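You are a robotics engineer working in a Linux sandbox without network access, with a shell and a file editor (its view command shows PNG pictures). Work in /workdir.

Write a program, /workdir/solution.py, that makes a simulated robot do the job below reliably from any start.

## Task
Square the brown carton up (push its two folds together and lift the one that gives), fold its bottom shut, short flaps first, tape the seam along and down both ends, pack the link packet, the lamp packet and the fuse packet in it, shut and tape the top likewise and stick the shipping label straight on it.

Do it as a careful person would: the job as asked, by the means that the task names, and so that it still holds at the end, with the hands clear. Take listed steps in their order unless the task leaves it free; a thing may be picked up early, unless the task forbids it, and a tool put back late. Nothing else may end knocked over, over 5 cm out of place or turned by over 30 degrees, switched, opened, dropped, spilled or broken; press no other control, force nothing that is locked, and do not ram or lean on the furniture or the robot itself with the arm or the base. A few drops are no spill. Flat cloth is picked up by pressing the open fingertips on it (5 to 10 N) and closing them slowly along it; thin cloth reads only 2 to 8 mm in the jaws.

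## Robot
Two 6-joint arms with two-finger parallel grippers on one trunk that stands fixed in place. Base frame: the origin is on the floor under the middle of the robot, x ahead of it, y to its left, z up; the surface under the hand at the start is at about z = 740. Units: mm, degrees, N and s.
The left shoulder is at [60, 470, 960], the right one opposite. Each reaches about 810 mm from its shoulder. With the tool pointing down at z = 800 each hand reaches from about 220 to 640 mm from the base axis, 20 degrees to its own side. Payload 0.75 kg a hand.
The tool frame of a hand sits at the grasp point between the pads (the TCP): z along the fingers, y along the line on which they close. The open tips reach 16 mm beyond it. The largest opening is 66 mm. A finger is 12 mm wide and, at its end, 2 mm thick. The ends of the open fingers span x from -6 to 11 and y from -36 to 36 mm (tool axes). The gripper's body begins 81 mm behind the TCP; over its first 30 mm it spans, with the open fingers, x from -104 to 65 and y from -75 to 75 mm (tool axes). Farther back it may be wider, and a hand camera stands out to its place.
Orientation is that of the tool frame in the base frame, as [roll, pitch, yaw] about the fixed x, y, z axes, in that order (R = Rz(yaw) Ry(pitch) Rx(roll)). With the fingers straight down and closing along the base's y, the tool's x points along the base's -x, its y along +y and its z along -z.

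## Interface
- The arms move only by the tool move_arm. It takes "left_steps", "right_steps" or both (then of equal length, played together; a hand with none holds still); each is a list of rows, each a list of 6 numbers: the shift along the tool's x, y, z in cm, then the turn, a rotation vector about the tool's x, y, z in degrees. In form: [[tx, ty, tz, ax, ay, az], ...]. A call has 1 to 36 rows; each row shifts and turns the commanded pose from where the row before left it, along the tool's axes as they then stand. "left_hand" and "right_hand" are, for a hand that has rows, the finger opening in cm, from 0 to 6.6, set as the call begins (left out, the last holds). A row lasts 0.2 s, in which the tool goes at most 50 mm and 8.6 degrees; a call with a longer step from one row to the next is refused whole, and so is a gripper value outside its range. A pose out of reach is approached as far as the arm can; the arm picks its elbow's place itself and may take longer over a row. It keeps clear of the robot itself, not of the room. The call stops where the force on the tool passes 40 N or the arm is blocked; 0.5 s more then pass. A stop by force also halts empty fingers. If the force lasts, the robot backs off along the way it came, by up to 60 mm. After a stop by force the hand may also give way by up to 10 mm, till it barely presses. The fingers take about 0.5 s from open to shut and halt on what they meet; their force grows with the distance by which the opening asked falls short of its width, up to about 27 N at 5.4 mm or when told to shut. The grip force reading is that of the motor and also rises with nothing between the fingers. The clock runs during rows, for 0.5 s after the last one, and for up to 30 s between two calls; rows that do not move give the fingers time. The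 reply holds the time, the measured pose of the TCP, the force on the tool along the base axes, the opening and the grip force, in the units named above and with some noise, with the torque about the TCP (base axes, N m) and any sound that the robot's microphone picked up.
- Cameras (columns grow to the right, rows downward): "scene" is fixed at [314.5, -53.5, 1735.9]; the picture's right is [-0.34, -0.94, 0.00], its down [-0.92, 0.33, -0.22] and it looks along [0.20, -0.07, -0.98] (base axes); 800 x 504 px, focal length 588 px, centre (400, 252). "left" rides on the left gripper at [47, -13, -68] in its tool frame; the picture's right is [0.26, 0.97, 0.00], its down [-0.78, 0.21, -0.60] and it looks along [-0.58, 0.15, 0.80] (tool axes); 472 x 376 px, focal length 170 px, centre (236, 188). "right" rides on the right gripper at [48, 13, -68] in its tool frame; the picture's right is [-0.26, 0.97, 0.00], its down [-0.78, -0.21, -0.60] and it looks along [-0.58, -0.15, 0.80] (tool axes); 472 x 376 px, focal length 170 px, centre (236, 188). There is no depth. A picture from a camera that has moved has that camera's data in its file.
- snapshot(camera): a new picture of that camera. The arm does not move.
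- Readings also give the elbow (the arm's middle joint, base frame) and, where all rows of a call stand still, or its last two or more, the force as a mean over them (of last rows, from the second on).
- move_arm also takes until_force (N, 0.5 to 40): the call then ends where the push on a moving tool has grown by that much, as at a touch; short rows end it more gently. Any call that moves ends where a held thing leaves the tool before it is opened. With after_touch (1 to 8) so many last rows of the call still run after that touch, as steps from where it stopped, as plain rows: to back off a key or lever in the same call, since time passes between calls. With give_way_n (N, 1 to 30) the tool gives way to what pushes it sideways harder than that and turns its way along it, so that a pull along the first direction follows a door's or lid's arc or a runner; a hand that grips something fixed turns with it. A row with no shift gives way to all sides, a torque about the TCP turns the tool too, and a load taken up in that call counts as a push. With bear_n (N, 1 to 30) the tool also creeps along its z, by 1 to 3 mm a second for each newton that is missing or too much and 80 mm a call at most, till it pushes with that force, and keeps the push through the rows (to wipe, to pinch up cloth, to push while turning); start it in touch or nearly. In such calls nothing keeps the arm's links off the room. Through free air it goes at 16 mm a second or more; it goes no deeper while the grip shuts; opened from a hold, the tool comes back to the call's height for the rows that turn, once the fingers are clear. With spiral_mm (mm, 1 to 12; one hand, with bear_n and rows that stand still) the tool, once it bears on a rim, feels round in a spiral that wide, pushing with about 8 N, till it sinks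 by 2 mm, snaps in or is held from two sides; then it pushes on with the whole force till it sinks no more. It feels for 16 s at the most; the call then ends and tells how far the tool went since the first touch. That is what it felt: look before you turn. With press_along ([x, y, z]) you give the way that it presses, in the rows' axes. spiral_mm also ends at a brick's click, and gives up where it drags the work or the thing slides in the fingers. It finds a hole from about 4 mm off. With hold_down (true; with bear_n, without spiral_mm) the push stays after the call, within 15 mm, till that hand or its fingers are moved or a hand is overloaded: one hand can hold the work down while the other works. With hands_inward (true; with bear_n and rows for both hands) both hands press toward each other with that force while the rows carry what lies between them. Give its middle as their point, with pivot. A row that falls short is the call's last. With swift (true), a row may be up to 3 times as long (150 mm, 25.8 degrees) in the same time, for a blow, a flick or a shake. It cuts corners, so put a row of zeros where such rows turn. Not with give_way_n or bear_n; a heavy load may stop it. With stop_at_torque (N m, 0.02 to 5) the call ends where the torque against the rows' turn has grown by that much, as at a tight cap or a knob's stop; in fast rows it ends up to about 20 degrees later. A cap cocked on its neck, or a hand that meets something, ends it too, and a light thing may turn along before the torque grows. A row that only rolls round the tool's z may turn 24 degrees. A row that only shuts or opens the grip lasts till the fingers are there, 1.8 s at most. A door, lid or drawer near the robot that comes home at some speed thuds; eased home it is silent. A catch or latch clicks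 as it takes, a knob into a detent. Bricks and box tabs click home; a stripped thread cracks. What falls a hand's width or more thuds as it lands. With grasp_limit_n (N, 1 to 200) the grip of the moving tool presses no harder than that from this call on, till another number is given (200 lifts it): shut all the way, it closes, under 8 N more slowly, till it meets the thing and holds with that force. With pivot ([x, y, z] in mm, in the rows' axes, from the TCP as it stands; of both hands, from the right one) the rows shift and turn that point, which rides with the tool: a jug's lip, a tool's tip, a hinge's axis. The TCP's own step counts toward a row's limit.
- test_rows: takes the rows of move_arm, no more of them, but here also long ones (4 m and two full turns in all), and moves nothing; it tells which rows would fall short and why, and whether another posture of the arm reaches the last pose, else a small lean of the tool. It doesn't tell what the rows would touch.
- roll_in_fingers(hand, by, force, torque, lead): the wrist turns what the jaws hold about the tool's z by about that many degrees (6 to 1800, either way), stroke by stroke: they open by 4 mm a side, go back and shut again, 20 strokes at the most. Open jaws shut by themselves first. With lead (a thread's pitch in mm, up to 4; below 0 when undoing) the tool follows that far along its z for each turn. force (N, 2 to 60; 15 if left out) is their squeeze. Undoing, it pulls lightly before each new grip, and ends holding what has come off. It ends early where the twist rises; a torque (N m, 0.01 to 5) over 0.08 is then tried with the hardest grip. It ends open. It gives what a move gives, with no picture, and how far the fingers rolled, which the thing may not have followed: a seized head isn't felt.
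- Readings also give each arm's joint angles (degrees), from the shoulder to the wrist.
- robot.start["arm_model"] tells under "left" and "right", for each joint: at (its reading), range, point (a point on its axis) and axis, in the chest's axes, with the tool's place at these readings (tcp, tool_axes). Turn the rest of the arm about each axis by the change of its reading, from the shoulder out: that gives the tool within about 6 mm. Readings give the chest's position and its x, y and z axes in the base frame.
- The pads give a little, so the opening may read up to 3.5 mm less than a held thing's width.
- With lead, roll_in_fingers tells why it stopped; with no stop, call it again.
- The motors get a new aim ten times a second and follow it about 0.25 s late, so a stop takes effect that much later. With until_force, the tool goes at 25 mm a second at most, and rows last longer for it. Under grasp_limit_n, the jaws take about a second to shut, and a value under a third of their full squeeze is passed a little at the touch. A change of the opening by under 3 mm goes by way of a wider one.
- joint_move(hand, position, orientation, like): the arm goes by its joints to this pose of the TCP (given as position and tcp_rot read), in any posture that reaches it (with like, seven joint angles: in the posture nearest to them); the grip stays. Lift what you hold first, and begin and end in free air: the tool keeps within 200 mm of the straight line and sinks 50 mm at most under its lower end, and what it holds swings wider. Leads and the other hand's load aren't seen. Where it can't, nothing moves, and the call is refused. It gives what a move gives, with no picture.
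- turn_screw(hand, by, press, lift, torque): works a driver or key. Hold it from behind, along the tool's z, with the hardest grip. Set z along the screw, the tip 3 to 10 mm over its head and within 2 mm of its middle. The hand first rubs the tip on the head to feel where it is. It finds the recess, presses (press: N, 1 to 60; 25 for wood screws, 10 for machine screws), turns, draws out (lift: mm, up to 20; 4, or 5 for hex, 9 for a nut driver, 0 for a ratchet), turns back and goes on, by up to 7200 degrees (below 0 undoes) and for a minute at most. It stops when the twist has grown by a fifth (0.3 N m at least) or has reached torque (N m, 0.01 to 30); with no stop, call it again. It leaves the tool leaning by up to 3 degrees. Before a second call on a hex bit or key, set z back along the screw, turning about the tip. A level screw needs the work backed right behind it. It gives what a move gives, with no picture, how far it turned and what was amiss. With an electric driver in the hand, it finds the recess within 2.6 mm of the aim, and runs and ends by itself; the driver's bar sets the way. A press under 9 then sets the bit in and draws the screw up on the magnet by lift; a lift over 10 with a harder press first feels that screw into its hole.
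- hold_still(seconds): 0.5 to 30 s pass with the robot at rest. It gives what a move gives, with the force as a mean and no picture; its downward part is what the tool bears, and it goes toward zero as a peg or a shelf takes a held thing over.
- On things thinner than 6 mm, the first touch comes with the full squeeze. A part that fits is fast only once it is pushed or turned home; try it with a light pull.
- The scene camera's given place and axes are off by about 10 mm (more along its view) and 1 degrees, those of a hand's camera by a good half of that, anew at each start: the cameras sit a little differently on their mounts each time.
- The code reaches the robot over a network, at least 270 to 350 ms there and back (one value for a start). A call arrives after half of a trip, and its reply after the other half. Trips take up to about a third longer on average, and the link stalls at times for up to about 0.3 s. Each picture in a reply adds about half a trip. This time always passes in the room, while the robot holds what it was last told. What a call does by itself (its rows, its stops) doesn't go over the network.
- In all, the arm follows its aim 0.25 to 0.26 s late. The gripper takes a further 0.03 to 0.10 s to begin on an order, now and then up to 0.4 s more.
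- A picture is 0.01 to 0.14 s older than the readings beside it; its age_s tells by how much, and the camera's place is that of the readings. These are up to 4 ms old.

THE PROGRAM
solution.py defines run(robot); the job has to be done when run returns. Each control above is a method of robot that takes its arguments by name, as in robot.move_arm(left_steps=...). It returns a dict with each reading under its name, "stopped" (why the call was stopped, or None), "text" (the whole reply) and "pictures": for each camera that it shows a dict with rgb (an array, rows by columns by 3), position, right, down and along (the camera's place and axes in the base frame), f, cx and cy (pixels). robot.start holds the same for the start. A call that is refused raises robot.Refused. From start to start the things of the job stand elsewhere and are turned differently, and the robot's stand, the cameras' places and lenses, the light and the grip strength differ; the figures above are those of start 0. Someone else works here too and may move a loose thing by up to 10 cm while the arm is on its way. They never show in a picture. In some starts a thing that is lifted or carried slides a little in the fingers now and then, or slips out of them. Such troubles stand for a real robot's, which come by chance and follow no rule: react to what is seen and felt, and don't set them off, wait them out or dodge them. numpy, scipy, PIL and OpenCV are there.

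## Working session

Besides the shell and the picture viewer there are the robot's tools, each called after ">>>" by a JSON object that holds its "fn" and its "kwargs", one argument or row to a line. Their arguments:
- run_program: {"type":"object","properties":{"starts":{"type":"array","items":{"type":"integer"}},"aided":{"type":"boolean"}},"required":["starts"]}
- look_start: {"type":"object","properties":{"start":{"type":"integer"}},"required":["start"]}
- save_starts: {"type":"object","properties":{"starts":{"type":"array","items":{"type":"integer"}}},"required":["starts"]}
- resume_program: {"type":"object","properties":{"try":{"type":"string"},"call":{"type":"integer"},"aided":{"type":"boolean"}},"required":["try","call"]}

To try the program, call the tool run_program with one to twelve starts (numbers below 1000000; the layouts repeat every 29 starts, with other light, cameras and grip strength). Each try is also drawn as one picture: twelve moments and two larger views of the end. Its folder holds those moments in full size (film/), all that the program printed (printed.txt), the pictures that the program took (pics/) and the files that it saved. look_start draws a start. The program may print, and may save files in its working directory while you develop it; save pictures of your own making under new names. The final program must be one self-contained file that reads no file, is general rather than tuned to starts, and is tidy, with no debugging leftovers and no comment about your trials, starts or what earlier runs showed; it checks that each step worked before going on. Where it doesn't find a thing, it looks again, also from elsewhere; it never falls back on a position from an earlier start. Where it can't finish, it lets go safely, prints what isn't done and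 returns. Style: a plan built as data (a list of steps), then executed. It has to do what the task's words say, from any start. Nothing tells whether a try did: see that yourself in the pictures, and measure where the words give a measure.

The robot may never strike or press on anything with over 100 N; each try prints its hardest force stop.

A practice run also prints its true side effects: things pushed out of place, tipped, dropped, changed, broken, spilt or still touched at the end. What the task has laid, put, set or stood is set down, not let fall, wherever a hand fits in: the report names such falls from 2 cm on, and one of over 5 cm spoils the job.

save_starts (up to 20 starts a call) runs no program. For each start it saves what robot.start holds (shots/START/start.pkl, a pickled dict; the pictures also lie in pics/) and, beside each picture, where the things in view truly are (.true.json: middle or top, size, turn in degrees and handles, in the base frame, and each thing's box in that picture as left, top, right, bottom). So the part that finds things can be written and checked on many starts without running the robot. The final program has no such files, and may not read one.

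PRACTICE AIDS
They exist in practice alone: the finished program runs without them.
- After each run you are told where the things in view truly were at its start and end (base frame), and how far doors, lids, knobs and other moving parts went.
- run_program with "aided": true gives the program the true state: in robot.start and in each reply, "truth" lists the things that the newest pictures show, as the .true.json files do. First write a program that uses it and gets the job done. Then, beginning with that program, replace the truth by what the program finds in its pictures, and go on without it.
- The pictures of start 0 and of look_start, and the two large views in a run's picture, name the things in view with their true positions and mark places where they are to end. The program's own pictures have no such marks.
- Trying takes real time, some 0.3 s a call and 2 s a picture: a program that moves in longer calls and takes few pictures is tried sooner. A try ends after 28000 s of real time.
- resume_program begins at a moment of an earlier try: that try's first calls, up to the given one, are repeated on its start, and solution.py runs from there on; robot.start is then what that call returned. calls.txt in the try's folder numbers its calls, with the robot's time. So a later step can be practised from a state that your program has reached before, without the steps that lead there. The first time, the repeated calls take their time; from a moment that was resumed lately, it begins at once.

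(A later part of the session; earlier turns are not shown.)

```bash
cd /workdir; cat src/a_geometry.py src/b_arms.py
```

```text
import collections
import contextlib
import functools
import itertools
import re

import cv2
import numpy as np
from scipy.optimize import least_squares
from scipy.spatial import ConvexHull
from scipy.spatial.transform import Rotation

HANDS = ("left", "right")
TABLE = 740.0
X, Y, Z = np.eye(3)


# ---------------------------------------------------------------- geometry

def unit(v):
    v = np.asarray(v, float)
    return v / np.maximum(np.linalg.norm(v, axis=-1, keepdims=True), 1e-12)


def spin(degrees):
    """Rotation matrix of a rotation vector given in degrees."""
    return cv2.Rodrigues(np.radians(np.asarray(degrees, float)))[0]


def spin_of(R):
    return Rotation.from_matrix(R[:3, :3]).as_rotvec(degrees=True)


def pose(p=(0, 0, 0), R=np.eye(3)):
    T = np.eye(4)
    T[:3, :3], T[:3, 3] = R, p
    return T


def inv(T):
    return pose(-T[:3, :3].T @ T[:3, 3], T[:3, :3].T)


def at(T, points):
    return np.asarray(points, float) @ T[:3, :3].T + T[:3, 3]


def about(point, degrees):
    """The turn by a rotation vector about an axis through a point."""
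    R = spin(degrees)
    return pose(np.asarray(point, float) - R @ point, R)


def on_table(x, y, yaw, z=0.0):
    return pose((x, y, TABLE + z), spin(Z * yaw))


def shifted(T, by):
    return pose(by) @ T


def heading(v):
    return float(np.degrees(np.arctan2(v[1], v[0])))


def wrap(angle, period=360.0):
    return (angle + period / 2) % period - period / 2


def aim(z, x=None, y=None):
    """Axes with the given z, and with x or y as near to the hint as may be."""
    z = unit(z)
    if x is None:
        x = np.cross(y, z)
    x = unit(x - z * np.dot(x, z))
    return np.column_stack([x, np.cross(z, x), z])


def blend(A, B, s):
    turn = spin_of(A[:3, :3].T @ B[:3, :3])
    return pose(A[:3, 3] + s * (B[:3, 3] - A[:3, 3]), A[:3, :3] @ spin(s * turn))


def gap(A, B):
    """Distance and angle between two poses."""
    return np.linalg.norm(A[:3, 3] - B[:3, 3]), np.linalg.norm(spin_of(A[:3, :3].T @ B[:3, :3]))


class Solid:
    """A convex body: its corners, face planes and edges."""

    def __init__(self, points):
        hull = ConvexHull(np.asarray(points, float))
        self.points = hull.points[hull.vertices]
        self.planes, face = np.unique(hull.equations.round(5) + 0.0, axis=0, return_inverse=True)
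        face = face.ravel()
        edges, sides = [], []
        for i, (corners, neighbours) in enumerate(zip(hull.simplices, hull.neighbors)):
            for k, j in enumerate(neighbours):
                if i < j and face[i] != face[j]:
                    edges.append(hull.points[np.delete(corners, k)])
                    sides.append((face[i], face[j]))
        self.edges, self.sides = np.array(edges), np.array(sides)
        self.skin = np.vstack([np.linspace(a, b, int(np.linalg.norm(b - a) / 16) + 2) for a, b in edges])

    def depth(self, points):
        """About how far points lie outside the body; below zero inside."""
        return (points @ self.planes[:, :3].T + self.planes[:, 3]).max(-1)

    def hit(self, eye, rays):
        """How far along each ray the body is met; infinite where it is missed."""
        slope = rays @ self.planes[:, :3].T
        slope[abs(slope) < 1e-9] = 1e-9
        t = -(self.planes[:, :3] @ eye + self.planes[:, 3]) / slope
        enter = np.where(slope < 0, t, 0).max(-1)
        leave = np.where(slope > 0, t, np.inf).min(-1)
        return np.where(enter < leave, enter, np.inf)

    def outline(self, eye):
        facing = self.planes[:, :3] @ eye + self.planes[:, 3] > 0
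        return self.edges[facing[self.sides[:, 0]] != facing[self.sides[:, 1]]]


def block(xs, ys, zs):
    return Solid(list(itertools.product(xs, ys, zs)))


def disc(x, y, radius, zs, n=24):
    turns = np.arange(n) * 2 * np.pi / n
    return Solid([(x + radius * np.cos(a), y + radius * np.sin(a), z) for a in turns for z in zs])


def placed(solids, T):
    return [(solid, T) for solid in solids]


def skin(parts):
    return np.vstack([at(T, solid.skin) for solid, T in parts])


def clearance(parts, others):
    """About how far the edges of some (solid, pose) parts keep from the others."""
    points = skin(parts)
    return min((solid.depth(at(inv(T), points)).min() for solid, T in others), default=np.inf)


def cast(parts, eye, rays):
    """Distance to the nearest of the parts along each ray; infinite where none is met."""
    return np.min([solid.hit(at(inv(T), eye), rays @ T[:3, :3]) for solid, T in parts], 0)


# ---------------------------------------------------------------- arms

class Trouble(Exception):
    """A step did not work."""


JOINTS = [0, 1, 3, 4, 5, 6]
FRICTION = np.array([0.08, 0.7, 0.35, 0.15, 0.15, 0.15])      # degrees that a moving joint trails
LINK_LOADS = ((1, 0.8, (12, 0, 207)), (2, 0.79, (0, 0, 106)), (3, 0.42, (0, 0, 51)),
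              (4, 0.42, (0, 0, 47)), (5, 0.6, (-8, 0, -110)))
SAG = np.array([0, 0.11, 0.13, 0.7, 0.2, 3.0])                 # degrees for each N m of own weight
GIVE = np.array([0.78, 0.13, 0.15, 0.7, 0.4, 3.0])             # degrees for each N m from outside
BIAS = np.array([0, 0.5, 0.3, 0, 0, 0])                        # degrees by which a joint stands short anyway
DOWN = aim(-Z, x=-X)
PARK = {"left": pose((330, 380, 1020), DOWN), "right": pose((330, -560, 1020), DOWN)}
UPRIGHT = np.array([0, 0, 0, 0, 60, 0])
STRIDE = np.array([4.5, 4.5, 6, 13, 11, 16])                   # degrees in a row through free air
OTHER = {"left": "right", "right": "left"}
HEEL, TOE = np.array([10.0, 0.0, 15.0]), np.array([0.0, 0.0, 15.0])   # the tips' two corners
TIP = np.array([5.0, 0.0, 16.0])                               # middle of the fingertips, tool axes
HAND_SOLIDS = [block((-22, 30), (-75, 75), (-112, -81)), block((-30, 30), (-30, 30), (-225, -110)),
               block((-130, -62), (-32, 32), (-165, -105)), block((36, 62), (-26, 26), (-95, -64))]
LINK_SOLIDS = {1: block((-30, 85), (-45, 45), (60, 330)), 2: block((-30, 30), (-45, 45), (-30, 200)),
               3: block((-35, 35), (-40, 40), (0, 120))}
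# The table, the robot's own beam, and the back of the table, where the leaflet leans.
FURNITURE = [block((0, 1200), (-1200, 1200), (400, TABLE)), block((-200, 160), (-600, 600), (400, 860)),
             Solid([(x, y, z) for x, z in ((665, TABLE), (1200, TABLE), (790, 1080), (1200, 1080)) for y in (-560, 20)])]


@functools.cache
def fingers(opening):
    corners = [(0, -1, 15), (10, -1, 15), (0, 1, 15), (10, 1, 15), (-22, 4, -55), (26, 4, -55),
               (-22, 24, -55), (26, 28, -55), (-20, 4, -81), (20, 4, -81), (-20, 22, -81), (20, 22, -81)]
    return [Solid([(x, side * (opening / 2 + y), z) for x, y, z in corners]) for side in (1, -1)]


def finger_end(opening, side):
    """The wedge that a finger's end shows to the cameras."""
    corners = [(0.35, -0.9, 13.7), (9.9, -0.9, 13.7), (0.35, 0.6, 13.7), (9.9, 0.6, 13.7),
               (-11.4, 2.25, -20), (16.6, 2.25, -20), (-11.4, 10, -20), (16.6, 15.5, -20)]
    return Solid([(x, side * (opening / 2 + y), z) for x, y, z in corners])


def tilted(tilt, toward, yaw=None):
    """Tool axes: fingers down, turned by yaw, then leant so that they point toward a heading.

    Without a yaw, the camera ends up under the hand.
    """
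    return spin(spin(Z * toward) @ -Y * tilt) @ spin(Z * (toward if yaw is None else yaw)) @ DOWN


def tips_at(point, R, spot=TIP):
    """The tool pose that puts the fingertips, or another spot of the tool, at a place."""
    return pose(np.asarray(point, float) - R @ spot, R)


def by_hand(moments):
    """Turn a list of {hand: value} into {hand: list of values}."""
    return {name: [moment[name] for moment in moments] for name in moments[0]}


class Arm:
    """One arm: its kinematics, what its readings are off by, and what it was last told."""

    def __init__(self, name, start):
        model = start["arm_model"][name]
        points = np.array(model["point"])
        upper = points[3] - points[1]
        self.name = name
        self.sign = np.sign(model["axis"][0][2])
        self.shoulder = points[1] + np.round(start["chest position"])
        self.upper = np.linalg.norm(upper)
        self.fore = np.linalg.norm(points[5] - points[3])
        self.hand = np.linalg.norm(model["tcp"] - points[5])
        ahead = spin(Z * self.sign * model["at"][0]) @ X
        self.crook = np.degrees(np.arctan2(upper @ ahead, upper[2])) - model["at"][1]
        self.limits = np.array(model["range"])[JOINTS]
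        self.axes = np.array([Z * self.sign, Y, Y, Z * self.sign, Y, Z * self.sign])
        self.links = np.array([self.shoulder, 0 * Z, spin(Y * self.crook) @ Z * self.upper,
                               Z * (self.fore - 100), Z * 100, Z * self.hand])
        self.base, self.offset = np.eye(4), np.zeros(6)
        self.lean, self.trim, self.bent = np.zeros((3, 6))
        self.habits = np.column_stack([FRICTION, -np.ones(6), BIAS])
        self.doubt = np.tile(np.diag([0.15, 0.35, 0.5]) ** 2, (6, 1, 1))
        self.push, self.spot, self.held = np.zeros(3), TIP, []
        self.read(start)
        self.goal, self.told = self.q.copy(), self.frames(self.q)[-1]
        picture = start["pictures"][name]
        self.given_mount = inv(self.told) @ camera_pose(picture)
        self.mount = self.given_mount

    def read(self, reply):
        turn = Rotation.from_euler("xyz", reply[self.name + "_tcp_rot"], degrees=True)
        tool = pose(reply[self.name + "_position"], turn.as_matrix())
        coarse = np.array(reply[self.name + "_joint angles"])[JOINTS]
        self.q = self.refine(tool, coarse)
        self.opening = reply[self.name + "_gripper_width"]
        self.force = np.array(reply[self.name + "_ft_force"])

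    def frames(self, q):
        T, frames = np.eye(4), []
        for link, axis, angle in zip(self.links, self.axes, q):
            T = T @ pose(link, spin(axis * angle))
            frames.append(T)
        return frames

    def jacobian(self, q):
        """Tool shift in mm and turn in degrees for one degree of each joint."""
        frames = self.frames(q)
        axes = np.array([F[:3, :3] @ a for F, a in zip(frames, self.axes)])
        levers = np.array([frames[-1][:3, 3] - F[:3, 3] for F in frames])
        return np.vstack([np.radians(np.cross(axes, levers)).T, axes.T])

    def refine(self, tool, q):
        """Joint readings near q that give this tool reading."""
        for _ in range(3):
            now, J = self.frames(q)[-1], self.jacobian(q)
            miss = np.r_[tool[:3, 3] - now[:3, 3], spin_of(tool[:3, :3] @ now[:3, :3].T)]
            q = q + np.linalg.solve(J.T @ J + 0.3 * np.eye(6), J.T @ miss)
        return q

    def place(self, q):
        """Where the tool truly is at these joint readings."""
        return self.base @ self.frames(q + self.offset)[-1]

    @property
    def now(self):
        return self.place(self.q)

    @property
    def aimed(self):
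        return self.place(self.goal)

    def postures(self, tool):
        """All joint readings, elbow up, that truly put the tool there."""
        T = inv(self.base) @ tool
        wrist = T[:3, 3] - self.hand * T[:3, 2] - self.shoulder
        bend = (wrist @ wrist - self.upper ** 2 - self.fore ** 2) / (2 * self.upper * self.fore)
        if abs(bend) > 1:
            return []
        bend = np.arccos(bend)
        lift = np.arctan2(np.hypot(*wrist[:2]), wrist[2]) - np.arctan2(
            self.fore * np.sin(bend), self.upper + self.fore * np.cos(bend))
        lift, bend, swing = np.degrees(lift), np.degrees(bend), heading(wrist)
        R = (spin(Z * swing) @ spin(Y * (lift + bend))).T @ T[:3, :3]
        found = []
        for way in (1, -1):
            roll, pitch = heading(way * R[:, 2]), way * np.degrees(np.arccos(np.clip(R[2, 2], -1, 1)))
            twist = heading(((spin(Z * roll) @ spin(Y * pitch)).T @ R)[:, 0])
            q = np.array([swing * self.sign, lift - self.crook, bend + self.crook,
                          roll * self.sign, pitch, twist * self.sign]) - self.offset
            if (q > self.limits[:, 0] + 2).all() and (q < self.limits[:, 1] - 2).all() and q[2] > 20:
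                found.append(q)
        return found

    def solve(self, tool, near):
        found = self.postures(tool)
        if not found:
            raise Trouble(f"the {self.name} hand cannot reach {tool[:3, 3].round()}")
        return min(found, key=lambda q: abs(q - near).sum())

    def onward(self, q, tool, most=60):
        """The next joint readings on a way."""
        then = self.solve(tool, q)
        if abs(then - q).max() > most:
            raise Trouble(f"the {self.name} wrist would have to flip")
        return then

    def effort(self, q):
        """How unhandy a posture is: far from the present one, twisted, or near a joint's limit."""
        return abs(q - self.goal).sum() + 3 * abs(q[3]) + 40 * max(0, abs(q).max() - 145)

    def entry(self, way):
        """The handiest posture at the first pose from which the others can be reached in turn, or None."""
        if not all(self.postures(tool) for tool in way):
            return None
        for first in sorted(self.postures(way[0]), key=self.effort):
            with contextlib.suppress(Trouble):
                q = first
                for start, end in zip(way, way[1:]):
                    rows = int(np.max(np.divide(gap(start, end), (30, 6)))) + 1
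                    for row in range(rows):
                        q = self.onward(q, blend(start, end, (row + 1) / rows), 35)
                return first
        return None

    def parts(self, q):
        """The solids of the fingers, the hand, the links and what is held."""
        frames = [self.base @ F for F in self.frames(q + self.offset)]
        return (placed(fingers(round(self.opening)) + HAND_SOLIDS, frames[-1])
                + [(solid, frames[link]) for link, solid in LINK_SOLIDS.items()]
                + [(solid, frames[-1] @ T) for solid, T in self.held])

    def sag(self, q):
        frames, torque = self.frames(q), np.zeros(6)
        for link, mass, centre in LINK_LOADS:
            point = at(frames[link], centre)
            for j, F in enumerate(frames[:link + 1]):
                lever, axis = point - F[:3, 3], F[:3, :3] @ self.axes[j]
                torque[j] += 0.00981 * mass * (lever[0] * axis[1] - lever[1] * axis[0])
        return SAG * torque

    def traits(self):
        """What keeps each joint from its command: friction, weight and a bias. habits are their gains."""
        return np.column_stack([self.lean, self.sag(self.goal), np.ones(6)])

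    def learn(self):
        """Refit the habits to where a move through free air has ended."""
        traits = self.traits()
        spread = np.einsum("jik,jk->ji", self.doubt, traits)
        gain = spread / ((spread * traits).sum(1, keepdims=True) + 0.35 ** 2)
        self.habits = self.habits + gain * np.clip(self.goal - self.q, -1.2, 1.2)[:, None]
        self.doubt = self.doubt - gain[:, :, None] * spread[:, None, :]

    def give(self, q, force, spot):
        """How much further the joints must be sent for a spot of the tool to bear a force."""
        J, lever = self.jacobian(q), self.frames(q)[-1][:3, :3] @ spot
        return GIVE * (np.degrees(J[:3].T @ force) + J[3:].T @ np.cross(lever, force)) / 1000

    def order(self, q):
        """The pose to command so that the soft joints arrive at q and push as they should."""
        bent = self.give(q, self.push, self.spot)
        step = q + bent - self.goal - self.bent
        self.lean = np.clip(np.where(abs(step) < 1e-3, 0.7, 1.0) * self.lean + step / 0.25, -1, 1)
        self.goal, self.bent = q, bent
        return self.frames(q + (self.habits * self.traits()).sum(1) + bent + self.trim)[-1]

    def slacken(self):
        """After a stop, the command is where the arm stands."""
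        self.goal, self.told = self.q.copy(), self.frames(self.q)[-1]
        self.lean, self.trim, self.bent = np.zeros((3, 6))
        self.push = np.zeros(3)


class Body:
    """Both arms, moved by true tool poses."""

    def __init__(self, robot):
        self.robot = robot
        self.arms = {name: Arm(name, robot.start) for name in HANDS}
        self.left, self.right = self.arms["left"], self.arms["right"]
        self.sounds = []

    def take(self, reply):
        for arm in self.arms.values():
            arm.read(reply)
        self.sounds += re.findall(r"\w+", str(reply.get("heard") or ""))
        return reply["stopped"]

    def wait(self, seconds=0.5):
        self.take(self.robot.hold_still(seconds=seconds))

    def obstacles(self):
        """What the arms have to keep clear of, as (solid, pose) parts."""
        return placed(FURNITURE, np.eye(4))

    def routes(self, goals):
        """Ways by the joints to the goals, as rows: the straight one first, then higher and wider ones."""
        ends = {name: (self.arms[name].goal, q) for name, q in goals.items()}
        rise = np.array([0, -9, 0, 0, 0, 0])
        steps = sorted(itertools.product(range(4), repeat=2), key=sum)
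        for wide, (first, last) in itertools.product((False, True), steps):
            stops = []
            for name, (start, end) in ends.items():
                rest = self.arms[name].solve(PARK[name], UPRIGHT)[:3]
                stops.append([start, start + first * rise, *[np.r_[rest, q[3:]] for q in (start, end) if wide],
                              end + last * rise, end])
            stops = np.swapaxes(stops, 0, 1)
            rows = [np.linspace(a, b, int(np.ceil(np.linalg.norm((b - a) / STRIDE, axis=1).max())) + 1)[1:]
                    for a, b in zip(stops, stops[1:])]
            yield dict(zip(goals, np.swapaxes(np.vstack([stops[:1], *rows]), 0, 1)))

    def room(self, route, obstacles):
        """By how much a route keeps farther from everything than it has to."""
        kept = []
        for row in zip(*route.values()):
            parts = {name: arm.parts(dict(zip(route, row)).get(name, arm.goal)) for name, arm in self.arms.items()}
            kept.append([clearance(parts[name], obstacles + parts[OTHER[name]]) for name in route])
        kept = np.array(kept)
        away = 3 * np.arange(len(kept))[:, None] - 4
        return (kept - np.minimum(np.minimum(kept[0] + away, kept[-1] + away[::-1]), 22)).min()

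    def swing(self, goals, **options):
        """Go through free air by the joints, round what is in the way."""
        obstacles, best = self.obstacles(), (-np.inf, None)
        for route in self.routes(goals):
            best = max(best, (self.room(route, obstacles), route), key=lambda tried: tried[0])
            if best[0] >= 0:
                break
        if best[0] < -14:
            raise Trouble(f"there is no free way for the {' and '.join(goals)} hand")
        for name in goals:
            self.arms[name].trim = np.zeros(6)
        eased = {name: [*rows[:-1], 0.3 * rows[-2:][0] + 0.7 * rows[-1], rows[-1]] for name, rows in best[1].items()}
        self.play({name: [(q, np.zeros(3)) for q in rows] for name, rows in eased.items()}, **options)
        for name in goals:
            if not self.arms[name].held:
                self.arms[name].learn()

    def park(self, *names):
        goals = {name: self.arms[name].solve(PARK[name], UPRIGHT) for name in names or HANDS}
        goals = {name: q for name, q in goals.items() if abs(q - self.arms[name].goal).max() > 1}
        if goals:
            self.swing(goals)

    def reach(self, left=None, right=None, **options):
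        """Swing to the first of a hand's poses, in a posture in which it can go on through the others."""
        goals = {name: self.arms[name].entry(np.reshape(way, (-1, 4, 4)))
                 for name, way in zip(HANDS, (left, right)) if way is not None}
        for name, q in goals.items():
            if q is None:
                raise Trouble(f"the {name} hand cannot reach all that it has to")
        self.swing(goals, **options)

    def move(self, left=None, right=None, push=None, speed=140.0, turn=28.0, rest=0, **options):
        """Move along straight lines through tool poses; both hands keep in step.

        push gives, for a hand, the force that it is to bear with: one, or one for each pose.
        """
        ways = {}
        for name, way in zip(HANDS, (left, right)):
            arm = self.arms[name]
            if way is not None or name in (push or {}):
                poses = np.reshape(arm.aimed if way is None else way, (-1, 4, 4))
                forces = np.reshape((push or {}).get(name, arm.push), (-1, 3))
                ways[name] = [(arm.aimed, arm.push)] + [(poses[:k + 1][-1], forces[:k + 1][-1])
                                                        for k in range(max(len(poses), len(forces)))]
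        legs = max(map(len, ways.values()))
        ways = {name: way + way[-1:] * (legs - len(way)) for name, way in ways.items()}
        track = {name: [(self.arms[name].goal, None)] for name in ways}
        for i in range(1, legs):
            spans = [(*gap(way[i - 1][0], way[i][0]), np.linalg.norm(way[i][1] - way[i - 1][1]))
                     for way in ways.values()]
            rows = max(1, int(np.ceil(np.max(np.divide(spans, (speed, turn, 15))) / 0.2 - 1e-6)))
            for name, way in ways.items():
                (start, first), (end, last) = way[i - 1:i + 1]
                for share in np.arange(1, rows + 1) / rows:
                    q = self.arms[name].onward(track[name][-1][0], blend(start, end, share))
                    track[name].append((q, first + share * (last - first)))
        self.play({name: goals[1:] + goals[-1:] * rest for name, goals in track.items()}, **options)

    def play(self, track, carrying=False, **options):
        """Send joint goals with their pushes, one for each row. Losing hold ends only a carrying move."""
        done, count = 0, len(next(iter(track.values())))
        for _ in range(count + 3):
            part, rows = range(done, min(count, done + 36)), {}
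            for name, goals in track.items():
                arm, steps = self.arms[name], []
                for i in part:
                    q, arm.push = goals[i]
                    told = arm.order(q)
                    step, arm.told = inv(arm.told) @ told, told
                    steps.append(np.r_[step[:3, 3] / 10, spin_of(step)])
                rows[name + "_steps"] = np.array(steps)
            longest = max((np.linalg.norm(r.reshape(-1, 2, 3), axis=2) / (4.95, 8.5)).max() for r in rows.values())
            extra = {"swift": True} if longest > 1 else {}
            stopped = self.take(self.robot.move_arm(**{k: r.tolist() for k, r in rows.items()}, **options, **extra))
            if not stopped:
                done = part.stop
                if done == count:
                    return
            elif "left the tool" in stopped and not carrying:
                row = re.search(r"row (\d+)", stopped)
                done = part[min(int(row[1]), len(part)) - 1 if row else -1]
                for name in track:
                    self.arms[name].told = self.arms[name].frames(self.arms[name].q)[-1]
            else:
                break
        for name in track:
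            self.arms[name].slacken()
        raise Trouble(f"a move was stopped: {stopped}")

    def stay(self, names, rows=1, **options):
        self.play({name: [(self.arms[name].goal, self.arms[name].push)] * rows for name in names}, **options)

    def grip(self, rows=3, limit=None, **openings):
        """Set finger openings, in mm."""
        options = {name + "_hand": width / 10 for name, width in openings.items()}
        if limit:
            options["grasp_limit_n"] = limit
        self.stay(openings, rows, **options)

    def settle(self, *names, within=2.2, tries=2):
        """Trim the commands of hands in free air till they stand where they were sent."""
        for _ in range(tries):
            late = [self.arms[n] for n in names
                    if np.max(np.divide(gap(self.arms[n].now, self.arms[n].aimed), (1, 0.5))) > within]
            if not late:
                return
            for arm in late:
                miss = arm.goal - arm.q
                arm.trim = arm.trim + 0.8 * miss
                arm.lean = np.where(abs(miss) > 0.1, np.sign(miss), arm.lean) / 0.7
            self.stay([arm.name for arm in late])

    def withdraw(self, *names):
        """Stop pushing, then draw the hands back and up as far as they can go."""
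        self.move(push={name: np.zeros(3) for name in names})
        for name in names:
            arm = self.arms[name]
            back = arm.aimed @ pose(-30 * Z)
            for way in ([back, shifted(back, 60 * Z)], [back], [shifted(arm.aimed, 25 * Z)]):
                with contextlib.suppress(Trouble):
                    self.move(**{name: way}, speed=80)
                    break
```

```bash
cd /workdir; cat src/c_vision.py src/d_things.py src/e_calibrate.py
```

```text
# ---------------------------------------------------------------- seeing

# Colours as (log red/green, log blue/green), less those of the blue table: pale end, deep end, spread.
COLOURS = {"table": ((0.0, 0.0), (-0.01, 0.01), 0.15), "grey": ((0.2, -0.21), (0.21, -0.22), 0.12),
           "card": ((0.38, -0.49), (0.43, -0.57), 0.145), "tape": ((0.52, -0.78), (0.66, -1.25), 0.125),
           "fuse": ((0.65, -0.7), (0.77, -0.9), 0.13), "lamp": ((0.35, -1.0), (0.39, -2.0), 0.17),
           "link": ((0.58, 0.13), (0.9, 0.45), 0.22), "red": ((0.85, -0.22), (1.7, -0.42), 0.22)}


def camera_pose(picture):
    return pose(picture["position"], aim(picture["along"], x=np.array(picture["right"])))


def sample(image, pixels):
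    pixels = np.clip(np.nan_to_num(pixels, nan=-9), -9, 9999).astype(np.float32)
    return cv2.remap(image, pixels[..., 0], pixels[..., 1], cv2.INTER_LINEAR, borderMode=cv2.BORDER_CONSTANT)


class View:
    """A picture, its camera, and what colour each pixel has."""

    def __init__(self, name, picture, balance=None):
        self.name = name
        self.rgb = picture["rgb"].astype(np.float32)
        self.f, self.centre = picture["f"], np.array([picture["cx"], picture["cy"]]) - 0.5
        self.size = np.array(self.rgb.shape[1::-1])
        self.given = self.camera = camera_pose(picture)
        self.q, self.blockers, self.maps = None, [], {}
        log = np.log(cv2.GaussianBlur(self.rgb, (0, 0), 0.7) + 4)
        tone = np.dstack([log[..., 0] - log[..., 1], log[..., 2] - log[..., 1], log.max(2)])
        self.balance = np.array([-0.16, 0.15, 4.65]) if balance is None else balance
        for spread in (0.16, 0.08, 0.05):
            blue = (np.linalg.norm(tone[..., :2] - self.balance[:2], axis=2) < spread) & (tone[..., 2] > 3.9)
            if blue.sum() > 3000:
                self.balance = np.median(tone[blue], 0)
        self.tone = (tone - self.balance).astype(np.float32)

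    def shows(self, kinds):
        """For each pixel, from 0 to 1, how much it looks like any of the kinds named."""
        if kinds not in self.maps:
            light = self.tone[..., 2]
            if " " in kinds:
                value = np.max([self.shows(kind) for kind in kinds.split()], 0)
            elif kinds == "white":
                value = self.shows("grey") * np.clip((light - 0.1) / 0.15, 0, 1)
            elif kinds == "dark":
                value = np.clip((-light - 0.35) / 0.2, 0, 1) * (1 - self.shows("card tape link"))
            else:
                pale, deep, spread = map(np.float32, COLOURS[kinds])
                colour, run = self.tone[..., :2] - pale, deep - pale
                off = np.linalg.norm(colour - np.clip(colour @ run / (run @ run), 0, 1)[..., None] * run, axis=2)
                value = np.clip(2.5 - 2 * off / spread, 0, 1) * np.clip((light + 1.7) / 0.3, 0, 1)
            self.maps[kinds] = value.astype(np.float32)
        return self.maps[kinds]

    def project(self, points, camera=None):
        p = at(inv(self.camera if camera is None else camera), points)
        return p[..., :2] / np.maximum(p[..., 2:], 1e-3) * self.f + self.centre

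    def rays(self, pixels):
        flat = np.column_stack([(pixels - self.centre) / self.f, np.ones(len(pixels))])
        return unit(flat) @ self.camera[:3, :3].T

    def holds(self, pixels, margin=3):
        return ((pixels > margin) & (pixels < self.size - 1 - margin)).all(-1)

    def cover(self, parts, scale=1):
        """The pixels that the parts cover, in a picture so many times smaller."""
        mask, back = np.zeros(self.size[::-1] // scale, np.uint8), inv(self.camera)
        for solid, T in parts:
            points = at(back @ T, solid.points)
            if points[:, 2].min() < 15:
                points = at(back @ T, solid.skin)
                points = points[points[:, 2] > 15]
            if len(points) > 2:
                pixels = (points[:, :2] / points[:, 2:] * self.f + self.centre + 0.5) / scale - 0.5
                cv2.fillConvexPoly(mask, cv2.convexHull(np.int32(pixels * 16)), 1, shift=4)
        return mask

    def votes(self, kinds, against):
        """For each pixel, from -1 to 1, how it speaks for the kinds; 0 where an arm is in the way."""
        if "free" not in self.maps:
            self.maps["free"] = 1 - np.float32(self.cover(self.blockers))
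        return (self.shows(kinds) - (self.shows(against) if against else 1 - self.shows(kinds))) * self.maps["free"]

    def outline(self, parts, spacing=5.0):
        """Points on the outline of the parts: part index, place on it, pixel and outward normal."""
        eye, rows = self.camera[:3, 3], [np.zeros((0, 13))]
        for i, (solid, T) in enumerate(parts):
            for a, b in solid.outline(at(inv(T), eye)):
                n = max(1, int(np.linalg.norm(b - a) / spacing))
                local = a + (b - a) * ((np.arange(n) + 0.5) / n)[:, None]
                inner = local + 0.01 * (solid.points.mean(0) - local)
                rows.append(np.column_stack([np.full(n, i), local, at(T, local),
                                             at(T, local + unit(b - a)), at(T, inner)]))
        rows = np.vstack(rows)
        rows = rows[self.holds(self.project(rows[:, 4:7]))]
        pixel, onward, inner = (self.project(rows[:, k:k + 3]) for k in (4, 7, 10))
        normal = unit(onward - pixel)[:, ::-1] * (1, -1)
        normal *= -np.sign(((inner - pixel) * normal).sum(1))[:, None]
        clear = np.ones(len(rows), bool)
        for out in (0.3, 3.0):
            clear &= np.isinf(cast(parts, eye, self.rays(pixel + out * normal)))
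        if self.blockers:
            away = np.linalg.norm(rows[:, 4:7] - eye, axis=1)
            for out in (-4.0, 4.0):
                clear &= cast(self.blockers, eye, self.rays(pixel + out * normal)) > away
        return rows[clear, 0].astype(int), rows[clear, 1:4], pixel[clear], normal[clear]

    def marks(self, parts, inside, outside, reach, spacing=5.0):
        """Where the outline is really seen, within reach pixels: like outline, with the share found."""
        index, local, pixel, normal = self.outline(parts, spacing)
        if not len(index):
            return index, local, pixel, normal, 0
        along = np.arange(-reach - 4, reach + 4.1, 0.5)
        line = pixel[:, None] + along[None, :, None] * normal[:, None]
        own = sample(self.shows(inside), line)
        other = sample(self.shows(outside) if outside else 1 - self.shows(inside), line)
        k = np.arange(8, len(along) - 8)
        step = np.mean([other[:, k + j] - other[:, k - j] for j in range(1, 7)], 0)
        score = np.minimum(step, np.max([own[:, k - j] for j in range(3, 9)], 0)) - 0.15 * abs(along[k]) / reach
        shift, found = along[k[score.argmax(1)]], score.max(1) > 0.45
        for _ in range(2):
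            strip = sample(self.rgb, pixel[:, None] + (shift[:, None] + np.arange(-2.5, 2.6, 0.5))[..., None] * normal[:, None])
            if inside != "white":
                strip = strip - strip.mean(2, keepdims=True)
            change = strip[:, -1:] - strip[:, :1]
            share = ((strip - strip[:, :1]) * change).sum(2) / ((change ** 2).sum(2) + 1e-3)
            shift = shift + np.clip(2.75 - 0.5 * share.sum(1), -1, 1)
        seen = pixel + shift[:, None] * normal
        found &= self.holds(seen)
        return index[found], local[found], seen[found], normal[found], len(found)


def misses(view, poses, marks, camera=None):
    """Pixels by which the marked outline points miss where they were seen."""
    index, local, seen, normal, _ = marks
    T = np.asarray(poses)[index]
    points = np.einsum("nij,nj->ni", T[:, :3, :3], local) + T[:, :3, 3]
    return ((view.project(points, camera) - seen) * normal).sum(1)


def robust(residual, x, scale, rounds=4):
    """Gauss-Newton steps on pixel misses that heed outliers little; x is in units of its spread."""
    for _ in range(rounds):
        miss = residual(x)
        J = np.column_stack([(residual(x + 1e-3 * e) - miss) * 1e3 for e in np.eye(len(x))])
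        weight = 0.15 / scale ** 2 / (1 + (miss / scale) ** 2)
        x = x - np.linalg.solve(J.T @ (J * weight[:, None]) + np.eye(len(x)), J.T @ (weight * miss) + x)
    return x


def fit(views, build, guess, spread, inside, outside="table", reaches=(8, 5, 3)):
    """Fit a model's numbers to its outline; gives the share of the outline that agrees, and them."""
    guess, spread = np.asarray(guess, float), np.asarray(spread, float)
    x = np.zeros(len(guess))
    for reach in reaches:
        marks = [view.marks(build(guess + x * spread), inside, outside, reach) for view in views]

        def residual(x, marks=marks):
            poses = [T for _, T in build(guess + x * spread)]
            return np.concatenate([misses(view, poses, m) for view, m in zip(views, marks)])
        x = robust(residual, x, reach / 4, 3)
    return (abs(residual(x)) < 1.5).sum() / max(40, sum(m[-1] for m in marks)), guess + x * spread


def best_fit(views, build, guesses, *how):
    return max((fit(views, build, guess, *how) for guess in guesses), key=lambda found: found[0])


def align(views, build, guess, spread, inside, outside):
    """Bring a model's numbers near their true values by what it covers in the pictures."""
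    guess, spread = np.asarray(guess, float), np.asarray(spread, float)
    votes = [cv2.resize(view.votes(inside, outside), view.size // 2, interpolation=cv2.INTER_AREA)
             / (view.cover(build(guess), 2).sum() + 200.0) for view in views]

    def score(x):
        parts = build(guess + x * spread)
        return sum(vote[view.cover(parts, 2) > 0].sum() for view, vote in zip(views, votes)) - 0.002 * abs(x).sum()

    x = np.zeros(len(guess))
    best = score(x)
    for step in (1.0, 1.0, 0.5, 0.5, 0.25, 0.25, 0.12):
        for move in np.eye(len(x))[spread > 0] * step:
            for way in (move, -move):
                while (tried := score(x + way)) > best:
                    x, best = x + way, tried
    return guess + x * spread


def search(views, kinds, height, shape, yaws, area, against="table"):
    """Places and turns on the table at which a flat shape, given as polygons, fits a colour: the best first."""
    cell = 4.0
    xs, ys = np.arange(*area[0], cell), np.arange(*area[1], cell)
    grid = np.stack(np.broadcast_arrays(xs[None, :], ys[:, None], TABLE + height), -1)
    votes = np.array([sample(view.votes(kinds, against), view.project(grid)) for view in views])
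    evidence = (votes.sum(0) / np.maximum(abs(votes).sum(0), 1)).astype(np.float32)
    half = int(max(np.linalg.norm(p, axis=1).max() for p in shape) / cell) + 5
    scores = []
    for yaw in yaws:
        stamp = np.zeros((2 * half + 1, 2 * half + 1), np.float32)
        for polygon in shape:
            cv2.fillPoly(stamp, [np.int32((polygon @ spin(Z * yaw)[:2, :2].T / cell + half) * 16)], 1, shift=4)
        rim = cv2.dilate(stamp, np.ones((7, 7))) - stamp
        scores.append(cv2.filter2D(evidence, -1, 0.6 * stamp / stamp.sum() - 0.4 * rim / rim.sum(),
                                   borderType=cv2.BORDER_CONSTANT))
    scores, found = np.array(scores), []
    for _ in range(3):
        turn, row, column = np.unravel_index(scores.argmax(), scores.shape)
        found.append(np.array([xs[column], ys[row], yaws[turn]]))
        scores[:, np.linalg.norm(grid - grid[row, column], axis=2) < 70] = -1
    return found


def oblong(xs, ys):
    return np.array([(xs[0], ys[0]), (xs[1], ys[0]), (xs[1], ys[1]), (xs[0], ys[1])], float)


# ---------------------------------------------------------------- the things

LONG, WIDE, CARD, FLAP = 200.0, 140.0, 3.5, 71.5     # the carton's inner size, board and flaps
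WALLS = (("front", LONG, 48.0), ("right", WIDE, 44.0), ("back", LONG, 48.0), ("left", WIDE, 44.0))
WALL_SOLIDS = [block((0, length), (-half, half), (-CARD, 0)) for _, length, half in WALLS]
FLAP_SOLIDS = {end: [block((3, length - 3), (0, end * FLAP), (-CARD, 0)) for _, length, _ in WALLS]
               for end in (-1, 1)}
FLAT_SKEW = 2.2
FLAT_SHAPE = [oblong((-100, 240), (-119, 119))]
PACKETS = {"link": (50.0, 110.0, 35.0), "lamp": (52.0, 85.0, 38.0), "fuse": (45.0, 85.0, 30.0)}
PACKET_SOLIDS = {name: block((-w / 2, w / 2), (-l / 2, l / 2), (0, h)) for name, (w, l, h) in PACKETS.items()}
TABLE_SOLID = block((0, 1000), (-1000, 0), (-0.01, 0))
HOLLOW = block((-101, 101), (-44, 44), (-71, 71))
# The gun lies on its side plate: x toward its head, z up.
HANDLE = Solid([(x, -17 + a * y, 29 + b * z) for x in (-152, -27) for y, z in ((11, 12), (8, 15))
                for a, b in itertools.product((1, -1), repeat=2)])
TAPE_ROLL, ROLLER = disc(38, 6, 54, (5, 53)), disc(143, -51, 11, (5, 53), 12)
PLATE = Solid([(x, y, z) for z in (0, 5)
               for x, y in ((-42, 21), (69, 20), (149, -51), (144, -59), (0, -40), (-42, -30))])
GUN = [HANDLE, TAPE_ROLL, ROLLER, PLATE]
# The label on its feeder: x along the label, away from the end that stands out.
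FEEDER_TOP = 75.0
LABEL, FEEDER = block((-50, 50), (-30, 30), (-0.3, 0.3)), block((-28, 92), (-60, 60), (-FEEDER_TOP, -0.5))


def carton_parts(T, skew=FLAT_SKEW, bottom=(0, 0, 0, 0), top=(0, 0, 0, 0)):
    """Walls, bottom flaps and top flaps. T lies on the front wall's outer face, y toward the top."""
    hinge, walls = T @ pose((-LONG / 2, 0, CARD)), []
    for (_, length, _), bend in zip(WALLS, (skew, 180 - skew) * 2):
        walls.append(hinge)
        hinge = hinge @ pose(X * length, spin(-Y * bend))
    parts = list(zip(WALL_SOLIDS, walls))
    for end, angles in ((-1, bottom), (1, top)):
        parts += [(solid, wall @ pose(Y * end * half, spin(X * end * angle)))
                  for solid, wall, (_, _, half), angle in zip(FLAP_SOLIDS[end], walls, WALLS, angles)]
    return parts


# A carton's state: where its middle is, its yaw, its roll about its length, its skew, its flaps.
PLACE, ROLL, SKEW, FLAPS = slice(0, 3), 3, 4, {-1: slice(5, 9), 1: slice(9, 13)}


def carton_model(state):
    """The pose of the middle of a carton that rests on the table, and its parts."""
    skew = np.radians(state[SKEW])
    middle = on_table(*state[PLACE]) @ pose(R=spin(X * state[ROLL]))
    corner = pose((-WIDE / 2 * np.cos(skew), 0, -CARD - WIDE / 2 * np.sin(skew)))
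    parts = carton_parts(middle @ corner, state[SKEW], state[FLAPS[-1]], state[FLAPS[1]])
    lift = pose(Z * (TABLE - min(at(T, solid.points)[:, 2].min() for solid, T in parts)))
    return lift @ middle, [(solid, lift @ T) for solid, T in parts]


def carton_shape(state):
    """The carton's parts with its hollow filled in when it stands, as that is too dark to see through."""
    middle, parts = carton_model(state)
    return parts + [(HOLLOW, middle)] * bool(abs(state[ROLL]) > 45)


FLAT_PARTS = carton_parts(np.eye(4))


def flat_parts(place):
    T = on_table(*place)
    return [(solid, T @ part) for solid, part in FLAT_PARTS]


def flat_state(place):
    return np.r_[place, 0, FLAT_SKEW, np.zeros(8)]


def parts_of(name, place):
    if name == "label":
        return placed([LABEL, FEEDER], on_table(*place, FEEDER_TOP))
    return placed(GUN if name == "gun" else [PACKET_SOLIDS[name]], on_table(*place))


def find_flat(views):
    return search(views, "card", 10, FLAT_SHAPE, np.arange(-175, 5, 5), ((200, 800), (-600, 300)))[0]


def find_packet(views, name):
    """How well a packet is seen, and where. The same goes for the next two."""
    width, length, height = PACKETS[name]
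    shape = [oblong((-width / 2, width / 2), (-length / 2, length / 2))]
    guesses = search(views, name, height, shape, np.arange(-90, 90, 7.5), ((180, 760), (-420, 420)), "table card")
    return best_fit(views, lambda p: parts_of(name, p), guesses[:2], (10, 10, 6), name)


def find_gun(views):
    shape = [cv2.convexHull(np.float32(solid.points[:, :2]))[:, 0] for solid in GUN[:2]]
    guesses = search(views, "red tape", 48, shape, np.arange(-180, 180, 6), ((200, 800), (-780, -250)), "table card")
    return best_fit(views, lambda p: parts_of("gun", p)[:2], guesses[:2], (10, 10, 4), "red tape", None)


def find_label(views):
    guesses = search(views, "white", FEEDER_TOP, [oblong((-50, 50), (-30, 30))], np.arange(-60, 61, 5),
                     ((380, 760), (-100, 260)), "dark")
    share, place = best_fit(views, lambda p: parts_of("label", p)[:1], guesses, (10, 10, 4), "white", "dark")
    return 1.5 * share, fit(views, lambda p: parts_of("label", p)[:1], place, (10, 10, 4), "white", None)[1]


FINDERS = {"gun": find_gun, "label": find_label,
           **{name: functools.partial(find_packet, name=name) for name in PACKETS}}


# ---------------------------------------------------------------- calibration

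ARM_SPREAD = np.array([1.2, 0.5, 0.5, 3, 2, 3, 4, 4, 2, 0.3, 0.3, 0.7, 0.7, 1.0, 0.3, 0.3, 0.3])
SCENE_SPREAD = np.array([8, 8, 20, 0.8, 0.8, 0.8])
FINGERS_SEEN = np.array([0, 15, 80.0])      # about where a hand camera sees its own fingers


def mount_from_fingers(arm, views):
    """Where a hand's camera sits, from the outline of its own open fingers."""
    light = np.mean([np.minimum(view.rgb.max(2), 140) for view in views], 0).astype(np.float32)
    view = View(arm.name, {"rgb": views[0].rgb, "f": views[0].f, "cx": views[0].centre[0] + 0.5,
                           "cy": views[0].centre[1] + 0.5, "position": arm.given_mount[:3, 3],
                           "along": arm.given_mount[:3, 2], "right": arm.given_mount[:3, 0]})
    _, points, _, normal = view.outline([(finger_end(arm.opening, side), np.eye(4)) for side in (1, -1)], 1.5)
    points, normal = points[points[:, 2] > -19], normal[points[:, 2] > -19]
    shift = np.zeros(3)
    for step, count, width in ((1.5, 12, 4.0), (0.5, 5, 2.0), (0.15, 5, 1.0)):
        span = step * np.arange(-count, count + 1)
        shifts = shift + np.array(list(itertools.product(span, span, 2 * span)))
        seen = at(inv(arm.given_mount), points)[None] - shifts[:, None]
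        pixels = seen[..., :2] / seen[..., 2:] * view.f + view.centre
        contrast = sample(light, pixels + width * normal) - sample(light, pixels - width * normal)
        shift = shifts[(contrast * view.holds(pixels, 5)).sum(1).argmax()]
    return arm.given_mount @ pose(shift)


def calibrate(body, views):
    """Fit the joint offsets and camera places to the carton, the packets and the table's edges.

    Gives the places found and, for each view, the share of the carton's outline that agrees.
    """
    mounts = {name: mount_from_fingers(arm, [v for v in views if v.name == name])
              for name, arm in body.arms.items()}
    things = {"carton": (flat_parts, find_flat(views), "card", "table", 8)}
    for name in PACKETS:
        things[name] = (functools.partial(parts_of, name), find_packet(views, name)[1], name, "table", 8)
    corner = search(views, "table", 0, [oblong((0, 400), (-800, 0))], np.arange(-12, 13, 2),
                    ((100, 700), (-560, 560)), "grey")[0]
    things["table"] = (lambda p: [(TABLE_SOLID, on_table(*p))], corner, "table", "grey", 25)

    def unpack(x):
        for k, (name, arm) in enumerate(body.arms.items()):
            v = x[17 * k:17 * k + 17] * ARM_SPREAD
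            arm.offset = v[:6]
            arm.base = pose(v[6:9]) @ about(arm.shoulder, (v[9], v[10], 0))
            arm.mount = mounts[name] @ pose(v[11:14]) @ about(FINGERS_SEEN, v[14:17])
        shift = x[34:40] * SCENE_SPREAD
        for view in views:
            arm = body.arms.get(view.name)
            view.camera = arm.place(view.q) @ arm.mount if arm else view.given @ pose(shift[:3], spin(shift[3:]))
        return {name: thing[1] + x[40 + 3 * k:43 + 3 * k] * (30, 30, 8)
                for k, (name, thing) in enumerate(things.items())}

    x = np.zeros(40 + 3 * len(things))
    for reach in (30, 24, 16, 10, 6, 4, 3):
        places = unpack(x)
        marks = {name: [view.marks(build(places[name]), inside, outside, reach, spacing) for view in views]
                 for name, (build, _, inside, outside, spacing) in things.items()}

        def residual(x, marks=marks):
            poses = {name: np.array([T for _, T in things[name][0](p)]) for name, p in unpack(x).items()}
            return np.concatenate([misses(view, poses[name], m)
                                   for name in things for view, m in zip(views, marks[name]) if len(m[0])])
        x = robust(residual, x, reach / 6, 3)
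    places = unpack(x)
    poses = [T for _, T in flat_parts(places["carton"])]
    shares = [((abs(misses(view, poses, m)) < 1).sum() + 5) / (m[-1] + 5) for view, m in zip(views, marks["carton"])]
    return places, np.array(shares)
```

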